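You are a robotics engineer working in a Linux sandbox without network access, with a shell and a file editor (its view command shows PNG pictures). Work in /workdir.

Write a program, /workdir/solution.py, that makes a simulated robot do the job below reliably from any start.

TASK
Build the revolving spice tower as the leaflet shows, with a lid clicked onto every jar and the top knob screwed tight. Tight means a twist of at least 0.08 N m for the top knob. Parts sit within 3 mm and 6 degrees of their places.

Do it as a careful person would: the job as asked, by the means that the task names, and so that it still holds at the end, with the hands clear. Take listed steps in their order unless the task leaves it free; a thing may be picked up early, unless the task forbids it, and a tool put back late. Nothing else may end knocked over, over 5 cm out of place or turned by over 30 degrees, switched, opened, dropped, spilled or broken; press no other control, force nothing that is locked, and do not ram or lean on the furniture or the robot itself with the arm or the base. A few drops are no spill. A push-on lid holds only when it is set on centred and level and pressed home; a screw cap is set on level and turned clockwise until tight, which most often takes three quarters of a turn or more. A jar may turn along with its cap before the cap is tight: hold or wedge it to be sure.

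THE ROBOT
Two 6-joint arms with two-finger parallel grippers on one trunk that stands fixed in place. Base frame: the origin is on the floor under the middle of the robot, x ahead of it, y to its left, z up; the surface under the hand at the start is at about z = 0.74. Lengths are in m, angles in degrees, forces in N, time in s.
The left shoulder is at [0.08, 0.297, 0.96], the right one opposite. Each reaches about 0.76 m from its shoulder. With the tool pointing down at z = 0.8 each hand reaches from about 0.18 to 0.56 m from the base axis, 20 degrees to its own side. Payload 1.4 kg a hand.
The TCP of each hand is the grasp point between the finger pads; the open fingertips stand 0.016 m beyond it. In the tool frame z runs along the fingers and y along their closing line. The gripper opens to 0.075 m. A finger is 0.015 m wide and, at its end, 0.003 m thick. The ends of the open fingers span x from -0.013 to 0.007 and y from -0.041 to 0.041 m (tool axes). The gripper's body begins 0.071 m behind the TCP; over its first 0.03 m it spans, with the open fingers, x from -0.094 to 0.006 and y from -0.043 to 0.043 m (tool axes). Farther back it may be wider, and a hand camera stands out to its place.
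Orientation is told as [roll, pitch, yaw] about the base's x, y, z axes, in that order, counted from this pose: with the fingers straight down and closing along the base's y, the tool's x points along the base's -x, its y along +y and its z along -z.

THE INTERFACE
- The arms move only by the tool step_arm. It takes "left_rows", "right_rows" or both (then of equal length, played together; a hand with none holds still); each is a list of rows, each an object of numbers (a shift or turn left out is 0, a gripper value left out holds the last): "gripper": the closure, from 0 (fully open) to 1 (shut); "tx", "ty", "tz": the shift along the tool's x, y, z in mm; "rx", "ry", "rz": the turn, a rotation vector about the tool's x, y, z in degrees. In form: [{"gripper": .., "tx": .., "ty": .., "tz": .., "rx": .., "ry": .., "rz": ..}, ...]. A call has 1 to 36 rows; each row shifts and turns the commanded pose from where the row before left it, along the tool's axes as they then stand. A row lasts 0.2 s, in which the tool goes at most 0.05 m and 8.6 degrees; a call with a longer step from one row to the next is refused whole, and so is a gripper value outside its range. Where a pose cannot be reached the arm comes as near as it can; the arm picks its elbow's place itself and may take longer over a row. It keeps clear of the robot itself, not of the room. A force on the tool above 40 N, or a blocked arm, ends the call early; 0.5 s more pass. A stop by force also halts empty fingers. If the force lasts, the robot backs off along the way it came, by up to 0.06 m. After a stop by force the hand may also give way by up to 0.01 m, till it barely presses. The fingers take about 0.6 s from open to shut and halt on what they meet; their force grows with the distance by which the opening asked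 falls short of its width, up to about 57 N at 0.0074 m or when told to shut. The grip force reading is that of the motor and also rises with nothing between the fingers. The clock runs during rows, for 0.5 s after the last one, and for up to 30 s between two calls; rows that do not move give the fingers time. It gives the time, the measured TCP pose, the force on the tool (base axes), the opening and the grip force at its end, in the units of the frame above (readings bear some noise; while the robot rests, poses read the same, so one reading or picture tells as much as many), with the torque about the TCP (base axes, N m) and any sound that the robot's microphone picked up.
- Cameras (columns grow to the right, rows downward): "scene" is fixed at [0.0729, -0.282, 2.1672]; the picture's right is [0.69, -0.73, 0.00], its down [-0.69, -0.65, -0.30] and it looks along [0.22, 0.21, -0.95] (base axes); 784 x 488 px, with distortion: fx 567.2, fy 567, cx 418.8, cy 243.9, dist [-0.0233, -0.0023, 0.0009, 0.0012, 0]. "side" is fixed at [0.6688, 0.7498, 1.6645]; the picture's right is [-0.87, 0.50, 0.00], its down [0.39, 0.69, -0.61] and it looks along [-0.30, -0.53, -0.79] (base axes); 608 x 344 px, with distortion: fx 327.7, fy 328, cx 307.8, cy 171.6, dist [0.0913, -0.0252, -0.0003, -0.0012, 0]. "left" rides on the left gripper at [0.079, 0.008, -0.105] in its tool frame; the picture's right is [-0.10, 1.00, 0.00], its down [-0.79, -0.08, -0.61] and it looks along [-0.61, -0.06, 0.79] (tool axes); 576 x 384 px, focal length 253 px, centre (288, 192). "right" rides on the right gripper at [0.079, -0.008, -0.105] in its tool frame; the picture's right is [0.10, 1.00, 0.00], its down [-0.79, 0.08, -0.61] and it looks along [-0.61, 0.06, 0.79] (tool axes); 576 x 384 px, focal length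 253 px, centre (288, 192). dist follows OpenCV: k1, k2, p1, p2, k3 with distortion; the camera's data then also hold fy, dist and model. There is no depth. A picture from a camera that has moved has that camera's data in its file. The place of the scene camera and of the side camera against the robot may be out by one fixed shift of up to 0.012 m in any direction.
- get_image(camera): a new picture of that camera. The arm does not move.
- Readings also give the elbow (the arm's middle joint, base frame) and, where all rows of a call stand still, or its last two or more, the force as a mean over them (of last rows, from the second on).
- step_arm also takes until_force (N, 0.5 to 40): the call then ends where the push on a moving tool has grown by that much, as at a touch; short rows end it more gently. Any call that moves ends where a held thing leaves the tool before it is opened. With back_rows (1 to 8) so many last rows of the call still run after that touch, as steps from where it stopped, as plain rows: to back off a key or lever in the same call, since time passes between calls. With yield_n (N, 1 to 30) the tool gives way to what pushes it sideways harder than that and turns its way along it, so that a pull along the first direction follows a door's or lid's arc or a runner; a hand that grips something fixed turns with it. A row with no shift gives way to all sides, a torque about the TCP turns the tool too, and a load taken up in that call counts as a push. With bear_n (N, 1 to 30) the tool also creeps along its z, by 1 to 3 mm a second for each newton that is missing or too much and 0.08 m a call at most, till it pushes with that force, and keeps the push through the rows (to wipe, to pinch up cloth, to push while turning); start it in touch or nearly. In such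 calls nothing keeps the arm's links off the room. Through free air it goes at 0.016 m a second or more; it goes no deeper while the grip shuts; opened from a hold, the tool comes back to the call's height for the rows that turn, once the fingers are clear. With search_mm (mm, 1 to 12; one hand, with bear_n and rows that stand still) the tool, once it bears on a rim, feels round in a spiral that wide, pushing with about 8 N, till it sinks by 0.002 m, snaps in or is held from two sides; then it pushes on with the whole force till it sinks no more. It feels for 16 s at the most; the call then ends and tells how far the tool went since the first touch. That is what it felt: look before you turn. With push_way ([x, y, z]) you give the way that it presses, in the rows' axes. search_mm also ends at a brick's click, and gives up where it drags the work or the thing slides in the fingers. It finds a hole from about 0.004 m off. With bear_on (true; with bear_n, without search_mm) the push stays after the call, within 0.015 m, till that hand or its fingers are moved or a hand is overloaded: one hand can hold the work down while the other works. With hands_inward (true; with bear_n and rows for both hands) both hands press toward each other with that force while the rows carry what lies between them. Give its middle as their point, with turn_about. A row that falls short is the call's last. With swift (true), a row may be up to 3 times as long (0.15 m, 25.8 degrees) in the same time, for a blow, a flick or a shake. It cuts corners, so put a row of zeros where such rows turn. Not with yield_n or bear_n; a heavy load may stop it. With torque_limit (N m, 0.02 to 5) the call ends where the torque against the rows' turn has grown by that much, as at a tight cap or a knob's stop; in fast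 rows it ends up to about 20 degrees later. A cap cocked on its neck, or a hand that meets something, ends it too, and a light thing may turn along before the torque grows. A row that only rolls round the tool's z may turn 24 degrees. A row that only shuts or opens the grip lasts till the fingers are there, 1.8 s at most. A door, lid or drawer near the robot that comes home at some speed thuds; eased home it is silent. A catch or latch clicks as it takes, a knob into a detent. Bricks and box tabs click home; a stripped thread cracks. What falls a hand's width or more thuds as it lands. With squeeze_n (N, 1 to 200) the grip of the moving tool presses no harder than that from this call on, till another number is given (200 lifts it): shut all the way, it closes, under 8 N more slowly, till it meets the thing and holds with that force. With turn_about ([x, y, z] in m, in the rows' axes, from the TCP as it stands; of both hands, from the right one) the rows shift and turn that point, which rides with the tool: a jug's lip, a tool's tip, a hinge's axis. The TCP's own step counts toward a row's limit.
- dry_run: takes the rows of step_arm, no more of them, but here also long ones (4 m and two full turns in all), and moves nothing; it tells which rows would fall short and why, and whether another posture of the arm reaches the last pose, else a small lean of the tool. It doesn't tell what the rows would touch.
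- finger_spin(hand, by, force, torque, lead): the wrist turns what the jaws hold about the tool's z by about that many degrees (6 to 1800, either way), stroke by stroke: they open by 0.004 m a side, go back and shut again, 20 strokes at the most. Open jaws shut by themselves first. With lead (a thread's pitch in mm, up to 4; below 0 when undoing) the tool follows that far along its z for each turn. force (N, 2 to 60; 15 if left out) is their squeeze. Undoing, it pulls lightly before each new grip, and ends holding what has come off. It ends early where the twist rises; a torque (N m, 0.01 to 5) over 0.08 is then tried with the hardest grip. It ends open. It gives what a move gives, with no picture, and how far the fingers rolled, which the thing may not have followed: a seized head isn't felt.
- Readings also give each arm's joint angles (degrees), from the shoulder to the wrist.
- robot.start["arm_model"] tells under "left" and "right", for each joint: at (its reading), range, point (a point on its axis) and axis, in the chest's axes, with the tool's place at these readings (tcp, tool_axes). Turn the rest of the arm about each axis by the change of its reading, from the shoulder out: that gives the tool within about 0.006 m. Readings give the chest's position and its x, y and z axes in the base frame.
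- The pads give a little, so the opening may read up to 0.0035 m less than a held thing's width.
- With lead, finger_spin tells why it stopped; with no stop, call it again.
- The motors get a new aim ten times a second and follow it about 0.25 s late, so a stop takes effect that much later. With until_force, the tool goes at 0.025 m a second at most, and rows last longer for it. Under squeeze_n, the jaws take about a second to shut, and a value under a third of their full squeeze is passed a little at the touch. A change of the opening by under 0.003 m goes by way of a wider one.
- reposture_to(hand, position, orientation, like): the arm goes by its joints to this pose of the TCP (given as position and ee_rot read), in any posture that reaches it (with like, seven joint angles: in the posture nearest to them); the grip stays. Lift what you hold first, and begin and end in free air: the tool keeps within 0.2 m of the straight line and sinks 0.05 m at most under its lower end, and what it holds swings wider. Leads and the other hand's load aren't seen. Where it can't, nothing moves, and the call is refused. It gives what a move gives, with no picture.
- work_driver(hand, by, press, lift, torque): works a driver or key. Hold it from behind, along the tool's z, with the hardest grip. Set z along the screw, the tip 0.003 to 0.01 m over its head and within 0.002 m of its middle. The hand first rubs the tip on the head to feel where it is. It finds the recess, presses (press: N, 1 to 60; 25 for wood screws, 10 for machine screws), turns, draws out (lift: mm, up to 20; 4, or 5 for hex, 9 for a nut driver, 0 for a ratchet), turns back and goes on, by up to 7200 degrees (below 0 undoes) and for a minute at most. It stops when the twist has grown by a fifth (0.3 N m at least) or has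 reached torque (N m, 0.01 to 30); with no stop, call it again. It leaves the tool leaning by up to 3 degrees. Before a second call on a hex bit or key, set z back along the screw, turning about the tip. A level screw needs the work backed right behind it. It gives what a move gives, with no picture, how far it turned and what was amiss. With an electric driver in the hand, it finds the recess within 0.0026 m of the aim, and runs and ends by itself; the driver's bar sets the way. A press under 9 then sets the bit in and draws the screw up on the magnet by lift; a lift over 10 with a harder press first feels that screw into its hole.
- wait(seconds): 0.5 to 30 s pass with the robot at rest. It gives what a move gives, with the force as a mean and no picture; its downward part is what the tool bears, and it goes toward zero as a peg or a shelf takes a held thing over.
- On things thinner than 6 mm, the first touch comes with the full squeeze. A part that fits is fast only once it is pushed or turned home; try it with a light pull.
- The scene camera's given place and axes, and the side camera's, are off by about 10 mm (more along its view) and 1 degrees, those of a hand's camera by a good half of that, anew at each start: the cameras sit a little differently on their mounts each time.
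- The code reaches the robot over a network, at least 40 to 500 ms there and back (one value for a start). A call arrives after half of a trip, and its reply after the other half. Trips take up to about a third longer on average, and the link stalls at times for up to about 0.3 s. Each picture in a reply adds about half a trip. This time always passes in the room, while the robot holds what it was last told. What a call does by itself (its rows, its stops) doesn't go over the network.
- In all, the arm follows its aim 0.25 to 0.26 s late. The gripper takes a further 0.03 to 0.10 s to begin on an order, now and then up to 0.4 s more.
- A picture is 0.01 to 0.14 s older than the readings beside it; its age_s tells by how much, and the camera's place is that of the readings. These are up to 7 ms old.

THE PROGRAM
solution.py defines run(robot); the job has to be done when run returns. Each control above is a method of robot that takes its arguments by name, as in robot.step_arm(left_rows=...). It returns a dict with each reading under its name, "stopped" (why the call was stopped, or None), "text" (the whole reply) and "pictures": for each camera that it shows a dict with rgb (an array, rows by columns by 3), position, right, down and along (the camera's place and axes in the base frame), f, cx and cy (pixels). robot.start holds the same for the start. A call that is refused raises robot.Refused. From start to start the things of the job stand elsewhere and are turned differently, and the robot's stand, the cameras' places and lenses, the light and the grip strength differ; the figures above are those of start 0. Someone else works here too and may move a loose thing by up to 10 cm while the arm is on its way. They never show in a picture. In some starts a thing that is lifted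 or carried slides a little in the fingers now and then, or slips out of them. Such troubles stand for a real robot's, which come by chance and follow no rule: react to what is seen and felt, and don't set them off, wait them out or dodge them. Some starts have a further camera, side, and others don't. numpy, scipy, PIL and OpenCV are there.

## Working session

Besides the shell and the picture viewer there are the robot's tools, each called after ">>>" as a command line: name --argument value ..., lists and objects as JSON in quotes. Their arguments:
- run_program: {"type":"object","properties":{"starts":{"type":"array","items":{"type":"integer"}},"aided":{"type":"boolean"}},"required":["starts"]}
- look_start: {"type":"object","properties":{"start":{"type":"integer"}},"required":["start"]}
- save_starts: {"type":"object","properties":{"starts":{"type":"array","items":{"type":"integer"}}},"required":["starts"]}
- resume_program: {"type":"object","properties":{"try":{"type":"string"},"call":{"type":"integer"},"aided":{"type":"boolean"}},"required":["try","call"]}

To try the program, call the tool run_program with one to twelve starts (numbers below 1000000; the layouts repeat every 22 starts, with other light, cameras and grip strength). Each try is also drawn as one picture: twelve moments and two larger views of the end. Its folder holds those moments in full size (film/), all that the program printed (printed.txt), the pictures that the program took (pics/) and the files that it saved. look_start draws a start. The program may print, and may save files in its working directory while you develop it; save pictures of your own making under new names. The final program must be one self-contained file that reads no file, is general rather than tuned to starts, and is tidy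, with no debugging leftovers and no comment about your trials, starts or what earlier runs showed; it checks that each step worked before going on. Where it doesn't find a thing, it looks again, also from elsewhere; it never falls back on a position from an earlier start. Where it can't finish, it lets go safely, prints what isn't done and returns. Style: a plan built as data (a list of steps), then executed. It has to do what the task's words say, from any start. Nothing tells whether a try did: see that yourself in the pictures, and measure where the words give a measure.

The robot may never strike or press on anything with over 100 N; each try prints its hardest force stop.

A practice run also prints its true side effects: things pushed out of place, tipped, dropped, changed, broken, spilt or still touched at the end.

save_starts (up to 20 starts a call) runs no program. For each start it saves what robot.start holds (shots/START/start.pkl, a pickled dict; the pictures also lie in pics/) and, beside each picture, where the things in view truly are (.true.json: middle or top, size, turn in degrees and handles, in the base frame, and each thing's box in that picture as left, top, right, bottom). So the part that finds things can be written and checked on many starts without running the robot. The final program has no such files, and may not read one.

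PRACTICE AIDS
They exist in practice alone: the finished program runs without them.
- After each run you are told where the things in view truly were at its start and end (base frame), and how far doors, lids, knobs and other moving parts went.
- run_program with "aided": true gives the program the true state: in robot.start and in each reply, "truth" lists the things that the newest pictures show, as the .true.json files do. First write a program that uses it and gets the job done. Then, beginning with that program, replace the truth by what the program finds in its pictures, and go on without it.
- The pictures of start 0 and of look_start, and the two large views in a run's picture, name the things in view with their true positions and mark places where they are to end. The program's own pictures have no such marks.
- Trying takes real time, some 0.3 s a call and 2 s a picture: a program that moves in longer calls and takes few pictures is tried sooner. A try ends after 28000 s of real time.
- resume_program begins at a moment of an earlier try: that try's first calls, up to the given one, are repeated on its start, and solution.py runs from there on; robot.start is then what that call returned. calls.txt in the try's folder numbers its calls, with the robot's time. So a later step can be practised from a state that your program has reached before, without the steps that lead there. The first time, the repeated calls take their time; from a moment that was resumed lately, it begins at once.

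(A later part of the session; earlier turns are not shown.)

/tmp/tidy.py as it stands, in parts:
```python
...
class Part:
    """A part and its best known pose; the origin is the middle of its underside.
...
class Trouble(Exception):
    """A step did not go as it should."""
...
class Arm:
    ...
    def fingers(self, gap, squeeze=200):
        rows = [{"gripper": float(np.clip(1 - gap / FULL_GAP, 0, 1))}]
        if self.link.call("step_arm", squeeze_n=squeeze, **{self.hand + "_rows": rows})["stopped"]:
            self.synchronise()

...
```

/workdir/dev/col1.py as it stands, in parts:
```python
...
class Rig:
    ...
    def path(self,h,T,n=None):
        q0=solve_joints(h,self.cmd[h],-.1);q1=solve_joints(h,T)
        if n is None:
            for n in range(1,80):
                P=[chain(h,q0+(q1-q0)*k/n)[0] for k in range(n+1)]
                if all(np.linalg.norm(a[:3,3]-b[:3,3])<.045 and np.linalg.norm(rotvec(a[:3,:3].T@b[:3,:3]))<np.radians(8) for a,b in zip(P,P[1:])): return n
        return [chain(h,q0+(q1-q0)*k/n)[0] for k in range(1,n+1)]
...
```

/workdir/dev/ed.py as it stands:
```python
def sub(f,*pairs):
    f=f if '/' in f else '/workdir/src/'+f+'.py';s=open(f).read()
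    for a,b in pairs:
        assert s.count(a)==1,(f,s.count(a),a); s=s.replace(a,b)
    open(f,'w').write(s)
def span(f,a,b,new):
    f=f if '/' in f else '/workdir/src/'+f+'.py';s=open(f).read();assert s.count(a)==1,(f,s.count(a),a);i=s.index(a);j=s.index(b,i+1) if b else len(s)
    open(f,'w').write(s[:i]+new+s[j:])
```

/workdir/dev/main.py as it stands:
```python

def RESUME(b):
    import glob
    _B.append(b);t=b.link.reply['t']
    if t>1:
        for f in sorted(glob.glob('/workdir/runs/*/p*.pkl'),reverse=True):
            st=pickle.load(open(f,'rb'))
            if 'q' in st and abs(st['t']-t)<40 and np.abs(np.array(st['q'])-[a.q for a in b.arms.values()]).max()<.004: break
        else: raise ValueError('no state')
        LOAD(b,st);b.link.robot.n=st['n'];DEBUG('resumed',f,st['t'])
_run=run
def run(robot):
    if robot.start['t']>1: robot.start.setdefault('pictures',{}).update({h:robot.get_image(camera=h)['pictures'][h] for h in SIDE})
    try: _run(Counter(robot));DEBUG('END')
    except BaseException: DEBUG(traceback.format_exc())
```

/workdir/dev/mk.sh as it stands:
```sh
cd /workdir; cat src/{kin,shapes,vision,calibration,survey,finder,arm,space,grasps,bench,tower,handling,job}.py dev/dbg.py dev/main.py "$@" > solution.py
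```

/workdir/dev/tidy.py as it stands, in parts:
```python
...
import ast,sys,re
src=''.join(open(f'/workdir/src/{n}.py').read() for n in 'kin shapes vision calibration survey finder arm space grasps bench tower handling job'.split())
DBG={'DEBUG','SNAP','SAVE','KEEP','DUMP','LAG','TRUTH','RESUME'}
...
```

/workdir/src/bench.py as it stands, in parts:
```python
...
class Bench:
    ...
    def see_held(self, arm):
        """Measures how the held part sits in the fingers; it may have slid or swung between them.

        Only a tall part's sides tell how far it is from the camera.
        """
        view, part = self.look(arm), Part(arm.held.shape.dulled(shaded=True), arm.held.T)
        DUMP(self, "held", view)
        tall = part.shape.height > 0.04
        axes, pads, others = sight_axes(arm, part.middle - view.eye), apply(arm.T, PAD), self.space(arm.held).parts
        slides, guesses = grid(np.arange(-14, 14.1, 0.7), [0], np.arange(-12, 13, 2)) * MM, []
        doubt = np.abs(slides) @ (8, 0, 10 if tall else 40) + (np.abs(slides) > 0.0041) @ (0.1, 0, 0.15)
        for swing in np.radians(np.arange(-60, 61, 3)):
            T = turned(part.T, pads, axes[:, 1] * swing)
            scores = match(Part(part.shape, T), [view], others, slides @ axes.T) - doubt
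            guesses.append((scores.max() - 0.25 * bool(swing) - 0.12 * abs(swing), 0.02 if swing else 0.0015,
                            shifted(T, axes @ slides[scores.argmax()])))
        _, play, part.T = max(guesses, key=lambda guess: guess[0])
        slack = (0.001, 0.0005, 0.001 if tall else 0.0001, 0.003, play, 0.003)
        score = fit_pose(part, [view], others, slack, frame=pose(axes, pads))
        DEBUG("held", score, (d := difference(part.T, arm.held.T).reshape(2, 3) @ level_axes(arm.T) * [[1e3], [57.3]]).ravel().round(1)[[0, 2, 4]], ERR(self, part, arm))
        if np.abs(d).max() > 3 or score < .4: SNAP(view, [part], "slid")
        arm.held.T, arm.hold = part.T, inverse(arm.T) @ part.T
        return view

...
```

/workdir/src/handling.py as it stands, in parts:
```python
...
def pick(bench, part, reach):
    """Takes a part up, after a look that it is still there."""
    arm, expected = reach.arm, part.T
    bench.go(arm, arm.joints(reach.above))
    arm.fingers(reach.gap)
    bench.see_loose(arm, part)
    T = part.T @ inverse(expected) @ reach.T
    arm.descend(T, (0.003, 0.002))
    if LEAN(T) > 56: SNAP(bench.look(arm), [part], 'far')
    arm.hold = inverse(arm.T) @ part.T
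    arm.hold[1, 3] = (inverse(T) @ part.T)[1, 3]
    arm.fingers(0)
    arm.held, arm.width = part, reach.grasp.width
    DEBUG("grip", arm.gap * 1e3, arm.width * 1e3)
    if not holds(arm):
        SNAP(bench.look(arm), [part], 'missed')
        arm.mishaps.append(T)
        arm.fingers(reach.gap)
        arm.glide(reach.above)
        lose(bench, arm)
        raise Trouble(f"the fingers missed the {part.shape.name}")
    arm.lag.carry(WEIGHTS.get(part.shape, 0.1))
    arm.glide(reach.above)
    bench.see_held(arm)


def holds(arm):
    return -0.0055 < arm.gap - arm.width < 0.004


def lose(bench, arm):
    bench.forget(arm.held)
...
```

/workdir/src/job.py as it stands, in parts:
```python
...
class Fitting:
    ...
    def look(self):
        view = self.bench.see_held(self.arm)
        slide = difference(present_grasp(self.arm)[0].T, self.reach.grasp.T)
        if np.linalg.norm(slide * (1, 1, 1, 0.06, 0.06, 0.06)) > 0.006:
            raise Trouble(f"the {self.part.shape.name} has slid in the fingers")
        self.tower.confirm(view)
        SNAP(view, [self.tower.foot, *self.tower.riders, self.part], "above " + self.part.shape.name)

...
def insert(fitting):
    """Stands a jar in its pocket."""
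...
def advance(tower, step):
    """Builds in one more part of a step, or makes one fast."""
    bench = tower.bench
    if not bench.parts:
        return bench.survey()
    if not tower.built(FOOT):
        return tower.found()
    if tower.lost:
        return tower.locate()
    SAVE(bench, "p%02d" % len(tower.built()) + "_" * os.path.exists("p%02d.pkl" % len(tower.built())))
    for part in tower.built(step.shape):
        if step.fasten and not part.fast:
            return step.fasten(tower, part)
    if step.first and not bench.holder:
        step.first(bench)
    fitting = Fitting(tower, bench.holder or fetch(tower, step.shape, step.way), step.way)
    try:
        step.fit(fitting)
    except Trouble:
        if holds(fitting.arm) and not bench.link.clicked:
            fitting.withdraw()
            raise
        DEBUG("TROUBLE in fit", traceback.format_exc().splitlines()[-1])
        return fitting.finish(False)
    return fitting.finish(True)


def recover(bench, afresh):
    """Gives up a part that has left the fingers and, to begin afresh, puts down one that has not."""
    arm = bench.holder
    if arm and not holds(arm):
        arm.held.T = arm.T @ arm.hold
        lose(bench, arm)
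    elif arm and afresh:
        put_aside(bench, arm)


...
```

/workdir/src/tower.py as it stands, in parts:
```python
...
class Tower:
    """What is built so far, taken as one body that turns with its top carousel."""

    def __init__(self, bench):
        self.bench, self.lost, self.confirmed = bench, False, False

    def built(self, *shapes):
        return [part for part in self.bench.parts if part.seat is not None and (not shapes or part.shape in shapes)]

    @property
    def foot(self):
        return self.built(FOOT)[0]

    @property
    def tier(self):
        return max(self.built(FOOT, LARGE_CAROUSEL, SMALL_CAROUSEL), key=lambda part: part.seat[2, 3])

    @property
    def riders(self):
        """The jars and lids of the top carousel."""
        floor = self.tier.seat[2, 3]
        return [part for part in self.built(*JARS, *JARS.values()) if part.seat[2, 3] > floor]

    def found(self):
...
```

View /workdir/dev/v.png

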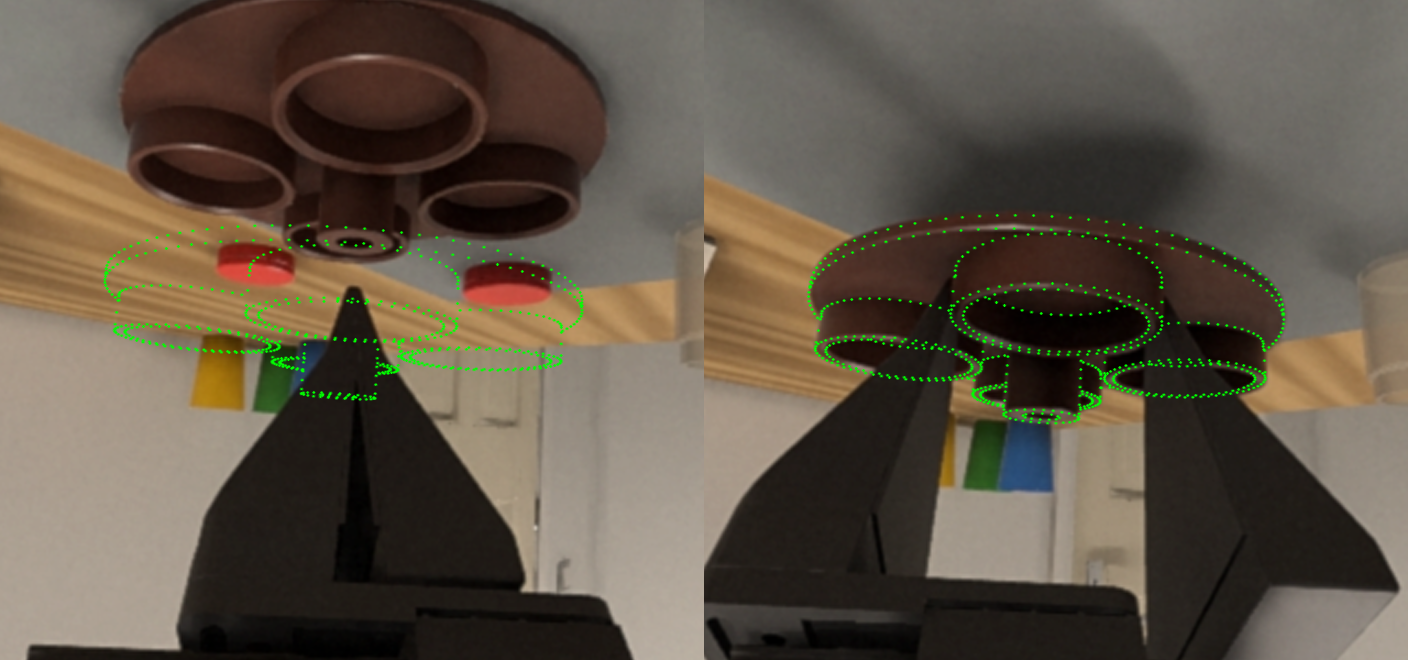

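```bash
cd /workdir; cat > /tmp/e.py <<'EOF'
import sys;sys.path.insert(0,'/workdir/dev')
from ed import *
sub('handling',('''def holds(arm):
    return -0.0055 < arm.gap - arm.width < 0.004


''',''),('if not holds(arm):','if not arm.holds:'))
sub('arm',('''    @property
    def moment(self):''','''    @property
    def holds(self):
        """Whether the opening fits the part that should be in the fingers."""
        return -0.0055 < self.gap - self.width < 0.004

    @property
    def moment(self):'''))
sub('job',('holds(fitting.arm)','fitting.arm.holds'),('not holds(arm)','not arm.holds'))
sub('bench',('''        view, part = self.look(arm), Part(arm.held.shape.dulled''','''        if not arm.holds:
            raise Trouble(f"the {arm.held.shape.name} has left the fingers")
        view, part = self.look(arm), Part(arm.held.shape.dulled'''))
EOF
python3 /tmp/e.py; grep -n "holds" src/*.py; grep -h " grip " runs/02[2-9]*/log.txt runs/03*/log.txt | awk '{d=$3-$4; if(d<-3.6||d>0.6) print}'
```

```text
src/arm.py:92:    def holds(self):
src/bench.py:55:        """Takes an arm, with what it holds, to these joint angles; the other one makes way first."""
src/bench.py:179:        if not arm.holds:
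src/handling.py:22:    if not arm.holds:
src/job.py:290:        if fitting.arm.holds and not bench.link.clicked:
src/job.py:301:    if arm and not arm.holds:
src/space.py:44:    """The balls of a hand as it is, with what it holds."""
368 grip 41.2 40.0
```

```bash
cd /workdir; cat > /tmp/e.py <<'EOF'
import sys;sys.path.insert(0,'/workdir/dev')
from ed import *
sub('arm',('''    @property
    def moment(self):''','''    @property
    def empty(self):
        return self.gap < self.width / 2

    @property
    def moment(self):'''))
sub('job',('if arm and not arm.holds:','if arm and arm.empty:'))
sub('bench',('        if not arm.holds:','        if arm.empty:'))
EOF
python3 /tmp/e.py; bash dev/mk.sh; python3 dev/fake.py 025_start149 p01 | tail -3; cp -r src old/src032; python3 dev/tidy.py; python3 -c "
import solution; print(len(solution.PLAN))"; sed -n '/^class Fitting/,$p' solution.py | sed -n '1,75p;175,300p'
```

```text
1507 twist 0.4
1522 END
 real 20.736454725265503
unused in in_sight view
long lines []
2610 lines
8
class Fitting:
    """A held part above its seat. Places are told from the seat: ahead of the hand, to its left, and up."""

    def __init__(self, tower, arm, way):
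        self.tower, self.bench, self.arm, self.part = tower, tower.bench, arm, arm.held
        self.seat, stop = berth(tower, arm, self.part, way, present_grasp(arm), False)
        self.reach, self.clear = stop.reach(), way[-1][0][2]
        if self.reach is None:
            put_aside(self.bench, arm)
            raise Trouble(f"the {self.part.shape.name} cannot be built in as it is held")
        self.frame = inverse(tower.foot.T) @ self.reach.place
        if self.part.shape in (SPACER, SMALL_CAROUSEL) and not tower.confirmed:
            # Above the rod, the hand's camera will show little of the tower.
            tower.confirmed = tower.see(self.bench.look_down(), enough=0.55)
        self.bench.go(arm, arm.joints(self.reach.above))
        self.bench.link.sounds.clear()
        self.look()

    def look(self):
        view = self.bench.see_held(self.arm)
        slide = difference(present_grasp(self.arm)[0].T, self.reach.grasp.T)
        if np.linalg.norm(slide * (1, 1, 1, 0.06, 0.06, 0.06)) > 0.006:
            raise Trouble(f"the {self.part.shape.name} has slid in the fingers")
        self.tower.confirm(view)

    def tool(self, ahead=0.0, up=0.0, tilt=0.0, spin=0.0):
        change = pose(rot_z(spin) @ rot_y(-tilt), (ahead, 0, up))
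        return self.tower.foot.T @ self.frame @ change @ present_grasp(self.arm)[0].T

    @property
    def axes(self):
        return (self.tower.foot.T @ self.frame)[:3, :3]

    @property
    def point(self):
        return apply(self.arm.T, self.arm.hold[:3, 3])

    @property
    def place(self):
        return apply(inverse(self.tower.foot.T @ self.frame), self.point)

    def withdraw(self):
        self.arm.bear()
        self.arm.feel(self.arm.T, shifted(self.arm.T, UP * max(self.clear - self.place[2], 0)), 0.005)

    def attempts(self, *offsets):
        """How far ahead to aim at each attempt; between two of them the part is lifted and looked at."""
        for count, offset in enumerate(offsets):
            if count:
                self.withdraw()
                self.look()
            yield offset * MM
        raise Trouble(f"the {self.part.shape.name} does not go into its place")

    def hook(self, offset, depth, tilt):
        """Dips the tilted part's low edge behind the rim, draws it back till it catches and so centres, and
        rights it. Tells how far it has then sunk below the rim.
        """
        arm, ahead = self.arm, HOOK_AHEAD + offset
        arm.glide(self.tool(ahead, depth + 0.022, tilt))
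        slope = arm.rates(self.point)[2] @ arm.swinging(self.point, self.axes[:, 0])
        arm.descend(self.tool(ahead, depth + 0.001 + slope * HOOK_AHEAD, tilt), (0.004, 0.0025), arm.hold[:3, 3])
        for _ in range(2):
            arm.bear(arm.swinging(self.point, self.axes @ ((offset - 0.008, 0, 0) - self.place)), 5)
            if self.place[0] < offset + 0.001:
                break
        if abs(self.place[0] - offset + 0.001) > 0.0052:
            return 0
        righted = self.tool(self.place[0] / 2, depth - 0.006)
        arm.follow(arm.line(arm.T, righted, 0.002), arm.swinging(self.point, -0.005 * self.axes[:, 0]))
        return (depth - self.place[2]) * (np.linalg.norm(self.place[:2]) < 0.007)

    def finish(self, felt):
        """Lets go, and looks that the part has stayed in its place."""
        arm, part = self.arm, self.part
def tighten(tower, knob):
    """Turns the knob down stroke by stroke, with a grip so light that it slips before the foot turns along.

    Each stroke begins with a short twist in a firm grip, which tells whether the knob is tight by now.
    """
    bench, reach = tower.bench, knob_stroke(tower, knob)
    arm, expected = reach.arm, knob.place
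    bench.go(arm, arm.joints(reach.above))
    arm.fingers(reach.gap)
    tower.confirm(bench.look(arm))
    first, *_, last, above = (shifted(T, knob.place - expected) for T in reach.poses)
    sweep = difference(first, last)[5]
    path = [arm.joints(turned(first, knob.place, -UP * angle)) for angle in np.linspace(0, sweep, round(sweep / 0.09))]

    def twist():
        """The least that the knob can have resisted a short twist with; where in doubt, a firmer grip tries again."""
        arm.follow(path[:2], down=3)
        if 0 < arm.moment[2] - MOMENT_DOUBT < 1.8 * TIGHT:
            arm.fingers(0, 27)
            arm.follow([(path[1] + path[2]) / 2], down=3)
        return arm.moment[2] - MOMENT_DOUBT

    arm.glide(last)
    for _ in range(round(8 * math.tau / sweep)):
        arm.follow(path[::-1])
        arm.fingers(0, 18)
        gripped = abs(arm.gap - reach.grasp.width) < 0.003
        knob.fast = gripped and twist() > TIGHT
        if gripped and not knob.fast:
            arm.fingers(0, 4)
            arm.follow(path[2:], down=1.5)
        arm.bear()
        arm.fingers(reach.gap)
        if knob.fast or not gripped:
            break
    arm.glide(shifted(arm.T, (above - last)[:3, 3]))
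    if not knob.fast:
        tower.check(knob, bench.look(arm), gripped)
        raise Trouble("the top knob is not tight")


def over_rod(shape):
    return [(0, np.eye(4)), (UP * (ROD_TOP + 0.022 - ROD_SEATS[shape]), np.eye(4))]


def over_rim(depth, tilt):
    tilted = rot_y(-tilt)
    return [(0, np.eye(4)), (UP * depth, pose(tilted, (HOOK_AHEAD, 0, 0))), (UP * (depth + 0.035), pose(tilted))]


# ---------------------------------------------------------------- the job

# A step builds in every part of one shape: fit brings a held part along its way to its seat, fasten makes it
# fast, and first is done before a part is fetched.
Step = collections.namedtuple("Step", "text shape way fit fasten first", defaults=[None, None])

PLAN = [
    Step("slide the large carousel onto the rod", LARGE_CAROUSEL, over_rod(LARGE_CAROUSEL), thread),
    Step("stand the large jars in it", LARGE_JAR, over_rim(POCKET_DEPTH, HOOK_TILT), insert),
    Step("click the red lids on", LARGE_LID, over_rim(LID_DEPTH, -HOOK_TILT), set_on, press_home),
    Step("slide the spacer tube onto the rod", SPACER, over_rod(SPACER), thread, first=gather_lids),
    Step("slide the small carousel onto the rod", SMALL_CAROUSEL, over_rod(SMALL_CAROUSEL), thread),
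    Step("stand the small jars in it", SMALL_JAR, over_rim(POCKET_DEPTH, HOOK_TILT), insert),
    Step("click the yellow lids on", SMALL_LID, over_rim(LID_DEPTH, -HOOK_TILT), set_on, press_home),
    Step("screw the top knob tight", KNOB, [(0, pose(rot_z(-FIRST_TURN))), *over_rod(KNOB)], start_thread, tighten),
]
PATIENCE = 8


def done(tower, step):
    return sum(part.fast or not step.fasten for part in tower.built(step.shape)) == step.shape.count


def advance(tower, step):
    """Builds in one more part of a step, or makes one fast."""
    bench = tower.bench
    if not bench.parts:
        return bench.survey()
    if not tower.built(FOOT):
        return tower.found()
    if tower.lost:
        return tower.locate()
    for part in tower.built(step.shape):
        if step.fasten and not part.fast:
            return step.fasten(tower, part)
    if step.first and not bench.holder:
        step.first(bench)
    fitting = Fitting(tower, bench.holder or fetch(tower, step.shape, step.way), step.way)
    try:
        step.fit(fitting)
    except Trouble:
        if fitting.arm.holds and not bench.link.clicked:
            fitting.withdraw()
            raise
        return fitting.finish(False)
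    return fitting.finish(True)


def recover(bench, afresh):
    """Gives up a part that has left the fingers and, to begin afresh, puts down one that has not."""
    arm = bench.holder
    if arm and arm.empty:
        arm.held.T = arm.T @ arm.hold
        lose(bench, arm)
    elif arm and afresh:
        put_aside(bench, arm)


def execute(tower, step):
    """Works at a step till it is done, or till too many attempts have failed."""
    failures, in_a_row = 0, 0
    while not done(tower, step):
        try:
            recover(tower.bench, tower.lost or in_a_row % 3 == 2)
            advance(tower, step)
            in_a_row = 0
        except (Trouble, ValueError) as trouble:
            failures, in_a_row = failures + 1, in_a_row + 1
            if in_a_row > PATIENCE or failures > 2 * PATIENCE:
                raise


def stand_down(bench):
    """Puts down whatever is held and takes the hands clear of the work."""
    for _ in range(3):
        with contextlib.suppress(Trouble, ValueError):
```

```bash
cd /workdir && python3 dev/tidy.py && wc -l solution.py && python3 -c "import solution; print(solution.run)" && ls runs | tail -8
```

```text
unused in in_sight view
long lines []
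2610 lines
2610 solution.py
<function run at 0x7f9acdbc18a0>
030_start191
030_start205
031_start173
031_start174
031_start175
031_start192
031_start193
031_start209
```

>>> run_program --starts '[220,221,222,223,224,225]' --aided false

```text
start 220: the program ran to its end; ended at 1751 s after 771 calls; force stops 0; side effects: none; picture: runs/032_start220/film.png
truly, at the start (base frame, m): spice tower foot middle [0.49, 0.09, 0.838], turned -90.0 degrees; large carousel middle [0.521, 0.269, 0.764], turned -2.0 degrees; large spice jar middle [0.281, 0.16, 0.767], turned -78.0 degrees; large spice jar middle [0.367, 0.369, 0.776], turned -16.0 degrees; large spice jar middle [0.276, 0.244, 0.767], turned -97.0 degrees; large spice jar middle [0.555, 0.519, 0.767], turned 14.0 degrees; small carousel middle [0.528, -0.095, 0.78], turned -90.0 degrees; small spice jar middle [0.5, -0.197, 0.772], turned 18.0 degrees; small spice jar middle [0.418, -0.106, 0.772], turned 117.0 degrees; small spice jar middle [0.334, -0.088, 0.772], turned 115.0 degrees; small spice jar middle [0.712, -0.176, 0.763], turned 163.0 degrees; spacer tube middle [0.279, 0.082, 0.75], turned 89.0 degrees; large spice jar lid middle [0.366, 0.567, 0.746], turned -6.0 degrees; large spice jar lid middle [0.714, 0.42, 0.746], turned 68.0 degrees; large spice jar lid middle [0.28, 0.431, 0.746], turned -116.0 degrees; large spice jar lid middle [0.482, 0.387, 0.755], turned 102.0 degrees
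truly, at the end (base frame, m): spice tower foot middle [0.49, 0.09, 0.838], turned -90.0 degrees; large carousel middle [0.49, 0.09, 0.782], turned -151.0 degrees; large spice jar middle [0.445, 0.102, 0.798], turned -171.0 degrees; large spice jar middle [0.477, 0.046, 0.798], turned 52.0 degrees; large spice jar middle [0.502, 0.135, 0.798], turned 99.0 degrees; large spice jar middle [0.534, 0.077, 0.798], turned 156.0 degrees; small carousel middle [0.49, 0.09, 0.883], turned -80.0 degrees; small spice jar middle [0.525, 0.066, 0.879], turned 145.0 degrees; small spice jar middle [0.466, 0.055, 0.879], turned 135.0 degrees; small spice jar middle [0.456, 0.114, 0.879], turned 131.0 degrees; small spice jar middle [0.514, 0.124, 0.879], turned 20.0 degrees; spacer tube middle [0.489, 0.09, 0.824], turned -17.0 degrees; large spice jar lid middle [0.534, 0.077, 0.825], turned 112.0 degrees; large spice jar lid middle [0.502, 0.135, 0.825], turned -48.0 degrees; large spice jar lid middle [0.445, 0.102, 0.825], turned -109.0 degrees; large spice jar lid middle [0.477, 0.046, 0.825], turned 163.0 degrees
The spice tower is built.

start 221: the program ran to its end; ended at 1963 s after 883 calls; force stops 0; side effects: none; picture: runs/032_start221/film.png
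truly, at the start (base frame, m): spice tower foot middle [0.49, 0.09, 0.838], turned -90.0 degrees; large carousel middle [0.523, 0.302, 0.764], turned 84.0 degrees; large spice jar middle [0.258, 0.217, 0.761], turned 96.0 degrees; large spice jar middle [0.327, 0.073, 0.776], turned 114.0 degrees; large spice jar middle [0.283, 0.491, 0.767], turned 131.0 degrees; large spice jar middle [0.287, 0.367, 0.767], turned -94.0 degrees; small carousel middle [0.528, -0.095, 0.78], turned -90.0 degrees; small spice jar middle [0.521, -0.199, 0.772], turned 57.0 degrees; small spice jar middle [0.309, -0.333, 0.763], turned 14.0 degrees; small spice jar middle [0.259, -0.145, 0.758], turned 88.0 degrees; small spice jar middle [0.292, -0.022, 0.763], turned -62.0 degrees; spacer tube middle [0.278, -0.21, 0.767], turned -85.0 degrees; large spice jar lid middle [0.458, 0.538, 0.746], turned 98.0 degrees; large spice jar lid middle [0.627, 0.465, 0.751], turned 59.0 degrees; large spice jar lid middle [0.71, 0.363, 0.746], turned 159.0 degrees; large spice jar lid middle [0.361, 0.526, 0.746], turned -67.0 degrees
truly, at the end (base frame, m): spice tower foot middle [0.49, 0.09, 0.838], turned -90.0 degrees; large carousel middle [0.49, 0.09, 0.782], turned 97.0 degrees; large spice jar middle [0.517, 0.127, 0.798], turned 170.0 degrees; large spice jar middle [0.453, 0.119, 0.798], turned 122.0 degrees; large spice jar middle [0.461, 0.054, 0.798], turned 118.0 degrees; large spice jar middle [0.525, 0.063, 0.798], turned -28.0 degrees; small carousel middle [0.49, 0.09, 0.883], turned -99.0 degrees; small spice jar middle [0.455, 0.065, 0.879], turned 78.0 degrees; small spice jar middle [0.523, 0.115, 0.879], turned -62.0 degrees; small spice jar middle [0.514, 0.056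, 0.879], turned 81.0 degrees; small spice jar middle [0.465, 0.125, 0.879], turned -67.0 degrees; spacer tube middle [0.49, 0.091, 0.824], turned -10.0 degrees; large spice jar lid middle [0.525, 0.063, 0.825], turned -152.0 degrees; large spice jar lid middle [0.461, 0.054, 0.825], turned 90.0 degrees; large spice jar lid middle [0.453, 0.119, 0.825], turned 152.0 degrees; large spice jar lid middle [0.517, 0.127, 0.825], turned 119.0 degrees
The spice tower is built.

start 222: the program ran to its end; ended at 1807 s after 822 calls; force stops 0; side effects: none; picture: runs/032_start222/film.png
truly, at the start (base frame, m): spice tower foot middle [0.569, 0.034, 0.838], turned -109.0 degrees; large carousel middle [0.578, 0.225, 0.764], turned -90.0 degrees; large spice jar middle [0.333, 0.079, 0.767], turned 122.0 degrees; large spice jar middle [0.424, 0.156, 0.776], turned 93.0 degrees; large spice jar middle [0.642, 0.47, 0.767], turned 83.0 degrees; large spice jar middle [0.794, 0.344, 0.767], turned 65.0 degrees; small carousel middle [0.556, -0.149, 0.78], turned 10.0 degrees; small spice jar middle [0.341, -0.386, 0.763], turned -82.0 degrees; small spice jar middle [0.549, -0.431, 0.763], turned -148.0 degrees; small spice jar middle [0.431, -0.424, 0.763], turned -92.0 degrees; small spice jar middle [0.734, -0.317, 0.763], turned -10.0 degrees; spacer tube middle [0.318, -0.118, 0.767], turned 178.0 degrees; large spice jar lid middle [0.413, 0.437, 0.752], turned 90.0 degrees; large spice jar lid middle [0.421, 0.226, 0.755], turned -176.0 degrees; large spice jar lid middle [0.331, 0.418, 0.746], turned 155.0 degrees; large spice jar lid middle [0.438, 0.348, 0.755], turned 18.0 degrees
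truly, at the end (base frame, m): spice tower foot middle [0.568, 0.034, 0.838], turned -110.0 degrees; large carousel middle [0.568, 0.034, 0.782], turned -84.0 degrees; large spice jar middle [0.54, -0.002, 0.798], turned -143.0 degrees; large spice jar middle [0.533, 0.063, 0.798], turned 78.0 degrees; large spice jar middle [0.604, 0.006, 0.798], turned -153.0 degrees; large spice jar middle [0.597, 0.07, 0.798], turned -65.0 degrees; small carousel middle [0.569, 0.034, 0.883], turned 84.0 degrees; small spice jar middle [0.543, 0.066, 0.879], turned -93.0 degrees; small spice jar middle [0.536, 0.007, 0.879], turned -77.0 degrees; small spice jar middle [0.595, 0.001, 0.879], turned 41.0 degrees; small spice jar middle [0.601, 0.06, 0.879], turned -148.0 degrees; spacer tube middle [0.568, 0.034, 0.824], turned -109.0 degrees; large spice jar lid middle [0.54, -0.002, 0.825], turned 86.0 degrees; large spice jar lid middle [0.604, 0.006, 0.825], turned -19.0 degrees; large spice jar lid middle [0.533, 0.063, 0.825], turned 139.0 degrees; large spice jar lid middle [0.597, 0.07, 0.825], turned -116.0 degrees
The spice tower is built.

start 223: the program ran to its end; ended at 2144 s after 889 calls; force stops 0; side effects: none; picture: runs/032_start223/film.png
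truly, at the start (base frame, m): spice tower foot middle [0.44, 0.04, 0.838], turned -90.0 degrees; large carousel middle [0.478, 0.225, 0.764], turned -90.0 degrees; large spice jar middle [0.214, 0.055, 0.767], turned 84.0 degrees; large spice jar middle [0.226, 0.2, 0.767], turned 85.0 degrees; large spice jar middle [0.238, 0.287, 0.772], turned -128.0 degrees; large spice jar middle [0.342, 0.214, 0.776], turned -27.0 degrees; small carousel middle [0.478, -0.145, 0.78], turned -90.0 degrees; small spice jar middle [0.23, -0.081, 0.763], turned 168.0 degrees; small spice jar middle [0.317, 0.079, 0.772], turned 81.0 degrees; small spice jar middle [0.311, -0.403, 0.763], turned 0.0 degrees; small spice jar middle [0.503, -0.266, 0.772], turned -83.0 degrees; spacer tube middle [0.232, -0.14, 0.767], turned -151.0 degrees; large spice jar lid middle [0.639, 0.318, 0.746], turned -28.0 degrees; large spice jar lid middle [0.225, 0.377, 0.746], turned 43.0 degrees; large spice jar lid middle [0.457, 0.502, 0.746], turned -61.0 degrees; large spice jar lid middle [0.495, 0.368, 0.755], turned -145.0 degrees
truly, at the end (base frame, m): spice tower foot middle [0.441, 0.04, 0.838], turned -91.0 degrees; large carousel middle [0.441, 0.04, 0.782], turned 6.0 degrees; large spice jar middle [0.405, 0.069, 0.798], turned -93.0 degrees; large spice jar middle [0.412, 0.005, 0.798], turned 54.0 degrees; large spice jar middle [0.47, 0.076, 0.798], turned -16.0 degrees; large spice jar middle [0.476, 0.011, 0.798], turned 57.0 degrees; small carousel middle [0.441, 0.04, 0.883], turned -166.0 degrees; small spice jar middle [0.48, 0.021, 0.882], turned -125.0 degrees; small spice jar middle [0.464, 0.076, 0.879], turned 6.0 degrees; small spice jar middle [0.417, 0.011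, 0.881], turned 96.0 degrees; small spice jar middle [0.406, 0.062, 0.879], turned -124.0 degrees; spacer tube middle [0.441, 0.04, 0.824], turned -126.0 degrees; large spice jar lid middle [0.47, 0.076, 0.825], turned -157.0 degrees; large spice jar lid middle [0.412, 0.005, 0.825], turned 19.0 degrees; large spice jar lid middle [0.405, 0.069, 0.825], turned -130.0 degrees; large spice jar lid middle [0.476, 0.011, 0.825], turned -10.0 degrees
The spice tower is built.

start 224: the program ran to its end; ended at 1855 s after 788 calls; force stops 0; side effects: none; picture: runs/032_start224/film.png
truly, at the start (base frame, m): spice tower foot middle [0.56, -0.026, 0.838], turned 158.0 degrees; large carousel middle [0.578, 0.175, 0.764], turned -90.0 degrees; large spice jar middle [0.335, 0.022, 0.767], turned 37.0 degrees; large spice jar middle [0.323, 0.114, 0.767], turned 1.0 degrees; large spice jar middle [0.317, 0.23, 0.767], turned 40.0 degrees; large spice jar middle [0.419, 0.429, 0.767], turned -158.0 degrees; small carousel middle [0.578, -0.195, 0.78], turned -90.0 degrees; small spice jar middle [0.339, -0.156, 0.767], turned 109.0 degrees; small spice jar middle [0.328, -0.227, 0.763], turned 31.0 degrees; small spice jar middle [0.405, -0.488, 0.763], turned 38.0 degrees; small spice jar middle [0.546, -0.472, 0.763], turned -106.0 degrees; spacer tube middle [0.471, -0.21, 0.776], turned -1.0 degrees; large spice jar lid middle [0.435, 0.122, 0.755], turned 0.0 degrees; large spice jar lid middle [0.57, 0.424, 0.746], turned 2.0 degrees; large spice jar lid middle [0.432, 0.229, 0.755], turned -100.0 degrees; large spice jar lid middle [0.401, 0.31, 0.755], turned 157.0 degrees
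truly, at the end (base frame, m): spice tower foot middle [0.559, -0.027, 0.838], turned 156.0 degrees; large carousel middle [0.558, -0.027, 0.782], turned -161.0 degrees; large spice jar middle [0.578, 0.015, 0.798], turned -124.0 degrees; large spice jar middle [0.517, -0.007, 0.798], turned -84.0 degrees; large spice jar middle [0.599, -0.047, 0.798], turned 126.0 degrees; large spice jar middle [0.539, -0.068, 0.798], turned -119.0 degrees; small carousel middle [0.559, -0.027, 0.883], turned -25.0 degrees; small spice jar middle [0.545, 0.013, 0.879], turned 2.0 degrees; small spice jar middle [0.52, -0.041, 0.879], turned 106.0 degrees; small spice jar middle [0.574, -0.066, 0.879], turned 168.0 degrees; small spice jar middle [0.599, -0.013, 0.879], turned 119.0 degrees; spacer tube middle [0.559, -0.028, 0.824], turned 22.0 degrees; large spice jar lid middle [0.539, -0.068, 0.825], turned 52.0 degrees; large spice jar lid middle [0.517, -0.007, 0.825], turned -118.0 degrees; large spice jar lid middle [0.578, 0.015, 0.825], turned 42.0 degrees; small spice jar lid middle [0.545, 0.013, 0.901], turned -91.0 degrees
The spice tower is built.

start 225: the program ran to its end; ended at 1688 s after 811 calls; force stops 0; side effects: none; picture: runs/032_start225/film.png
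truly, at the start (base frame, m): spice tower foot middle [0.54, -0.01, 0.838], turned -90.0 degrees; large carousel middle [0.578, 0.175, 0.764], turned -90.0 degrees; large spice jar middle [0.338, -0.092, 0.772], turned -75.0 degrees; large spice jar middle [0.419, 0.016, 0.776], turned 3.0 degrees; large spice jar middle [0.563, 0.341, 0.776], turned -49.0 degrees; large spice jar middle [0.462, 0.191, 0.776], turned 80.0 degrees; small carousel middle [0.578, -0.195, 0.78], turned -90.0 degrees; small spice jar middle [0.363, 0.045, 0.772], turned 98.0 degrees; small spice jar middle [0.46, -0.2, 0.772], turned -34.0 degrees; small spice jar middle [0.492, -0.322, 0.772], turned 107.0 degrees; small spice jar middle [0.766, -0.272, 0.763], turned 93.0 degrees; spacer tube middle [0.314, 0.004, 0.767], turned -34.0 degrees; large spice jar lid middle [0.491, 0.289, 0.755], turned 178.0 degrees; large spice jar lid middle [0.317, 0.26, 0.746], turned -50.0 degrees; large spice jar lid middle [0.659, 0.315, 0.755], turned 60.0 degrees; large spice jar lid middle [0.522, 0.431, 0.746], turned -73.0 degrees
truly, at the end (base frame, m): spice tower foot middle [0.539, -0.011, 0.838], turned -90.0 degrees; large carousel middle [0.539, -0.011, 0.782], turned -92.0 degrees; large spice jar middle [0.57, -0.044, 0.798], turned 97.0 degrees; large spice jar middle [0.507, 0.023, 0.798], turned -7.0 degrees; large spice jar middle [0.572, 0.021, 0.798], turned 172.0 degrees; large spice jar middle [0.505, -0.043, 0.798], turned 74.0 degrees; small carousel middle [0.538, -0.011, 0.883], turned -91.0 degrees; small spice jar middle [0.509, 0.019, 0.879], turned 90.0 degrees; small spice jar middle [0.508, -0.04, 0.879], turned 7.0 degrees; small spice jar middle [0.567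, -0.042, 0.879], turned -123.0 degrees; small spice jar middle [0.568, 0.018, 0.879], turned -51.0 degrees; spacer tube middle [0.538, -0.011, 0.824], turned -115.0 degrees; large spice jar lid middle [0.505, -0.043, 0.825], turned -138.0 degrees; large spice jar lid middle [0.572, 0.021, 0.825], turned 108.0 degrees; large spice jar lid middle [0.507, 0.023, 0.825], turned 14.0 degrees; large spice jar lid middle [0.57, -0.044, 0.825], turned 44.0 degrees
The spice tower is built.
```

```bash
cd /workdir; ls runs/032_start223 runs/032_start223/film; ls runs/032_start223/pics | tail -20; cat runs/032_start223/printed.txt; tail -5 runs/032_start223/calls.txt
```

```text
runs/032_start223:
calls.txt
film
film.png
pics
printed.txt
solution.py

runs/032_start223/film:
00_0s.png
01_46s.png
02_123s.png
03_186s.png
04_314s.png
05_513s.png
06_822s.png
07_978s.png
08_1205s.png
09_1496s.png
10_1764s.png
11_2144s.png
740_left.json
740_left.png
742_left.json
742_left.png
755_left.json
755_left.png
762_right.json
762_right.png
766_right.json
766_right.png
768_right.json
768_right.png
782_right.json
782_right.png
794_right.json
794_right.png
808_right.json
808_right.png
811_right.json
811_right.png
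The spice tower is built.
885 2131.7 s step_arm
886 2132.9 s step_arm
887 2135.2 s step_arm
888 2143.1 s step_arm
889 2144.1 s reposture_to
```

View /workdir/runs/032_start223/film.png

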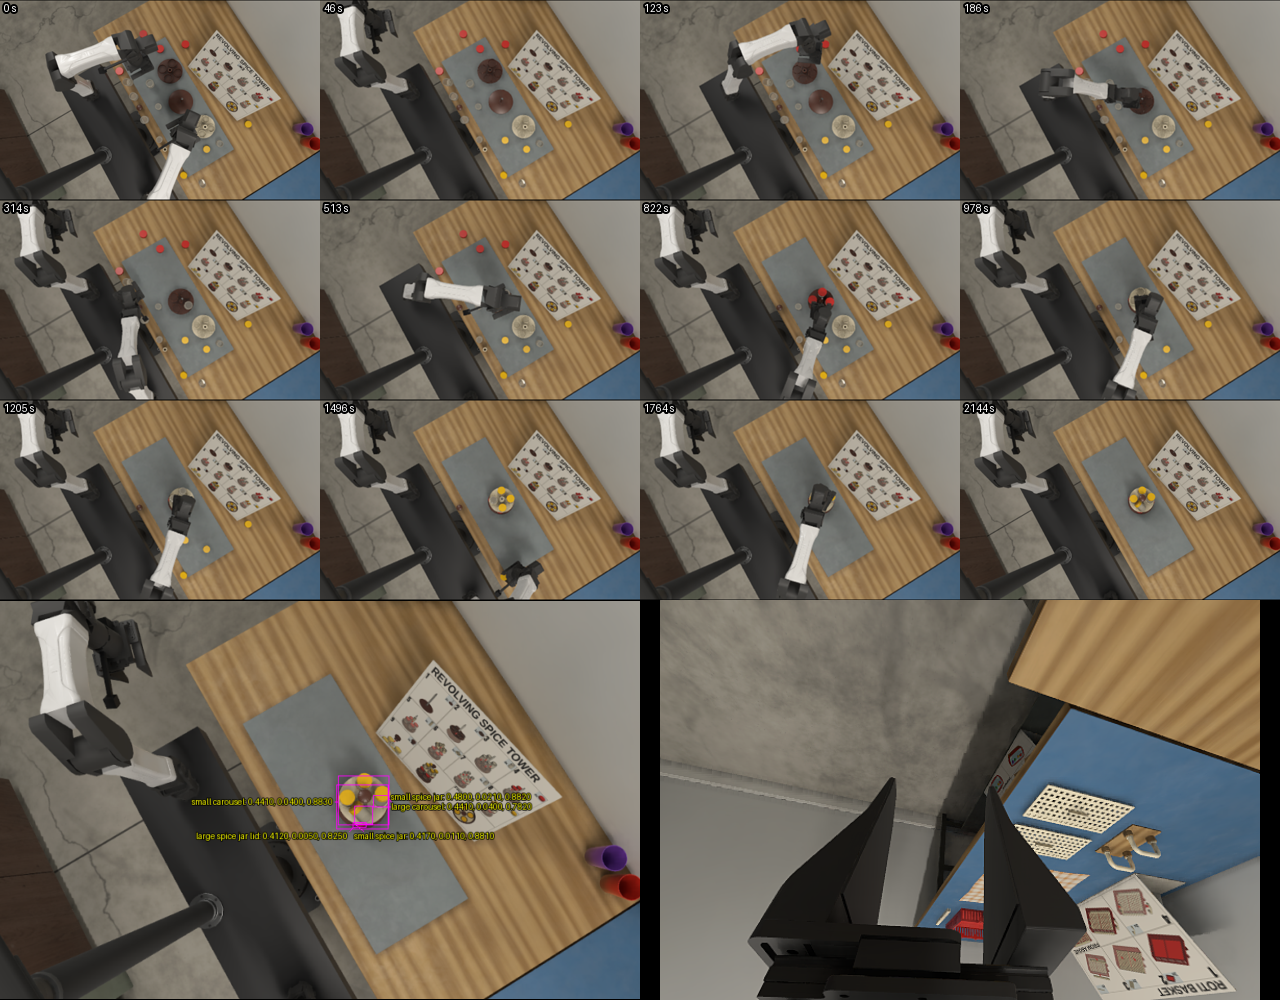

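```bash
cd /workdir; ls runs/032_start223/pics/*.png | tail -40 | xargs -n1 basename | tr '\n' ' '; echo; sed -n '690,889p' runs/032_start223/calls.txt | awk '{printf "%s:%s:%s ", $1,$2,$4} END{print ""}'; cat dev/sm.sh; cat dev/lg.sh; cat dev/mk.sh; ls src; wc -l src/*
```

```text
578_right.png 585_left.png 589_left.png 591_left.png 602_left.png 605_left.png 612_left.png 618_right.png 626_right.png 628_right.png 639_right.png 642_right.png 649_right.png 653_right.png 660_right.png 666_left.png 674_right.png 681_right.png 683_right.png 690_right.png 696_right.png 702_left.png 708_left.png 710_left.png 712_left.png 719_left.png 723_scene.png 726_left.png 733_left.png 736_left.png 740_left.png 742_left.png 755_left.png 762_right.png 766_right.png 768_right.png 782_right.png 794_right.png 808_right.png 811_right.png 
690:1642.6:step_arm 691:1645.8:step_arm 692:1647.3:step_arm 693:1648.7:step_arm 694:1649.9:step_arm 695:1651.1:step_arm 696:1652.4:step_arm 697:1654.4:step_arm 698:1654.7:get_image 699:1663.1:step_arm 700:1664.1:reposture_to 701:1672.2:step_arm 702:1674.7:step_arm 703:1675.9:step_arm 704:1676.2:get_image 705:1678.5:step_arm 706:1680.3:step_arm 707:1682.5:step_arm 708:1682.8:get_image 709:1687.9:step_arm 710:1688.3:get_image 711:1691.5:step_arm 712:1692.9:step_arm 713:1694.9:step_arm 714:1698.6:step_arm 715:1701.8:step_arm 716:1705.0:step_arm 717:1706.4:step_arm 718:1708.8:step_arm 719:1710.2:step_arm 720:1711.6:step_arm 721:1713.1:step_arm 722:1714.3:step_arm 723:1716.0:step_arm 724:1716.3:get_image 725:1720.3:step_arm 726:1724.0:step_arm 727:1727.2:step_arm 728:1730.5:step_arm 729:1731.8:step_arm 730:1734.2:step_arm 731:1735.6:step_arm 732:1737.0:step_arm 733:1738.4:step_arm 734:1739.7:step_arm 735:1741.2:step_arm 736:1741.5:get_image 737:1745.8:step_arm 738:1749.4:step_arm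 739:1752.6:step_arm 740:1755.8:step_arm 741:1757.0:step_arm 742:1759.5:step_arm 743:1760.9:step_arm 744:1762.3:step_arm 745:1763.8:step_arm 746:1765.0:step_arm 747:1766.2:step_arm 748:1768.0:step_arm 749:1768.3:get_image 750:1772.6:step_arm 751:1773.7:step_arm 752:1774.0:get_image 753:1776.8:step_arm 754:1782.5:step_arm 755:1784.8:step_arm 756:1786.5:step_arm 757:1788.0:step_arm 758:1793.3:step_arm 759:1794.5:step_arm 760:1795.8:step_arm 761:1801.5:step_arm 762:1803.8:step_arm 763:1805.4:step_arm 764:1806.9:step_arm 765:1812.2:step_arm 766:1813.3:step_arm 767:1814.5:step_arm 768:1820.3:step_arm 769:1823.0:step_arm 770:1824.5:step_arm 771:1826.1:step_arm 772:1831.3:step_arm 773:1832.5:step_arm 774:1833.8:step_arm 775:1839.6:step_arm 776:1841.8:step_arm 777:1843.4:step_arm 778:1844.9:step_arm 779:1850.1:step_arm 780:1851.3:step_arm 781:1852.5:step_arm 782:1858.4:step_arm 783:1860.7:step_arm 784:1862.4:step_arm 785:1864.0:step_arm 786:1869.3:step_arm 787:1870.6:step_arm 788:1871.8:step_arm 789:1877.6:step_arm 790:1879.8:step_arm 791:1881.4:step_arm 792:1882.9:step_arm 793:1888.2:step_arm 794:1889.6:step_arm 795:1890.8:step_arm 796:1896.6:step_arm 797:1898.8:step_arm 798:1900.4:step_arm 799:1902.0:step_arm 800:1907.2:step_arm 801:1908.4:step_arm 802:1909.7:step_arm 803:1915.5:step_arm 804:1917.6:step_arm 805:1919.2:step_arm 806:1920.8:step_arm 807:1926.0:step_arm 808:1927.3:step_arm 809:1928.5:step_arm 810:1934.4:step_arm 811:1936.6:step_arm 812:1938.2:step_arm 813:1939.7:step_arm 814:1945.0:step_arm 815:1946.2:step_arm 816:1947.5:step_arm 817:1953.4:step_arm 818:1955.5:step_arm 819:1957.2:step_arm 820:1958.7:step_arm 821:1963.9:step_arm 822:1965.1:step_arm 823:1966.3:step_arm 824:1972.2:step_arm 825:1974.4:step_arm 826:1976.0:step_arm 827:1977.6:step_arm 828:1982.8:step_arm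 829:1984.1:step_arm 830:1985.4:step_arm 831:1991.2:step_arm 832:1993.4:step_arm 833:1995.1:step_arm 834:1996.5:step_arm 835:2001.8:step_arm 836:2003.0:step_arm 837:2004.2:step_arm 838:2010.0:step_arm 839:2012.2:step_arm 840:2013.9:step_arm 841:2015.5:step_arm 842:2020.7:step_arm 843:2022.0:step_arm 844:2023.2:step_arm 845:2029.0:step_arm 846:2031.2:step_arm 847:2032.8:step_arm 848:2034.3:step_arm 849:2039.5:step_arm 850:2040.7:step_arm 851:2041.9:step_arm 852:2047.8:step_arm 853:2050.0:step_arm 854:2051.7:step_arm 855:2053.3:step_arm 856:2058.5:step_arm 857:2059.7:step_arm 858:2060.9:step_arm 859:2066.7:step_arm 860:2068.9:step_arm 861:2070.5:step_arm 862:2072.0:step_arm 863:2077.3:step_arm 864:2078.5:step_arm 865:2079.7:step_arm 866:2085.5:step_arm 867:2088.0:step_arm 868:2089.6:step_arm 869:2091.2:step_arm 870:2096.4:step_arm 871:2097.7:step_arm 872:2098.9:step_arm 873:2104.8:step_arm 874:2107.0:step_arm 875:2108.6:step_arm 876:2110.2:step_arm 877:2115.4:step_arm 878:2116.6:step_arm 879:2117.8:step_arm 880:2123.7:step_arm 881:2126.1:step_arm 882:2127.8:step_arm 883:2129.3:step_arm 884:2130.5:step_arm 885:2131.7:step_arm 886:2132.9:step_arm 887:2135.2:step_arm 888:2143.1:step_arm 889:2144.1:reposture_to 
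date; for r in /workdir/runs/$1*; do echo "== $(basename $r)"; grep -E "TROUBLE|thud|crack|TEXT|not confirmed|Error" $r/log.txt | grep -v "did not show where" | cut -c1-130; echo twists $(grep twist $r/log.txt | awk '{printf "%s ",$3}'); done
# usage: lg.sh run [grep -E pattern]
sed -E 's/\[ +/[/g;s/ +\]/]/g;s/ +/ /g;s/, /,/g;s/-0\.0\b/0/g;s/\.0\b//g;s/([0-9])\. /\1 /g;s/([0-9])\.\]/\1]/g' /workdir/runs/$1/log.txt | grep -E "${2:-.}"
cd /workdir; cat src/{kin,shapes,vision,calibration,survey,finder,arm,space,grasps,bench,tower,handling,job}.py dev/dbg.py dev/main.py "$@" > solution.py
arm.py
bench.py
calibration.py
finder.py
grasps.py
handling.py
job.py
kin.py
shapes.py
space.py
survey.py
tower.py
vision.py
   260 src/arm.py
   215 src/bench.py
   106 src/calibration.py
   285 src/finder.py
   186 src/grasps.py
   229 src/handling.py
   344 src/job.py
   180 src/kin.py
    96 src/shapes.py
   140 src/space.py
   254 src/survey.py
   177 src/tower.py
   192 src/vision.py
  2664 total
```

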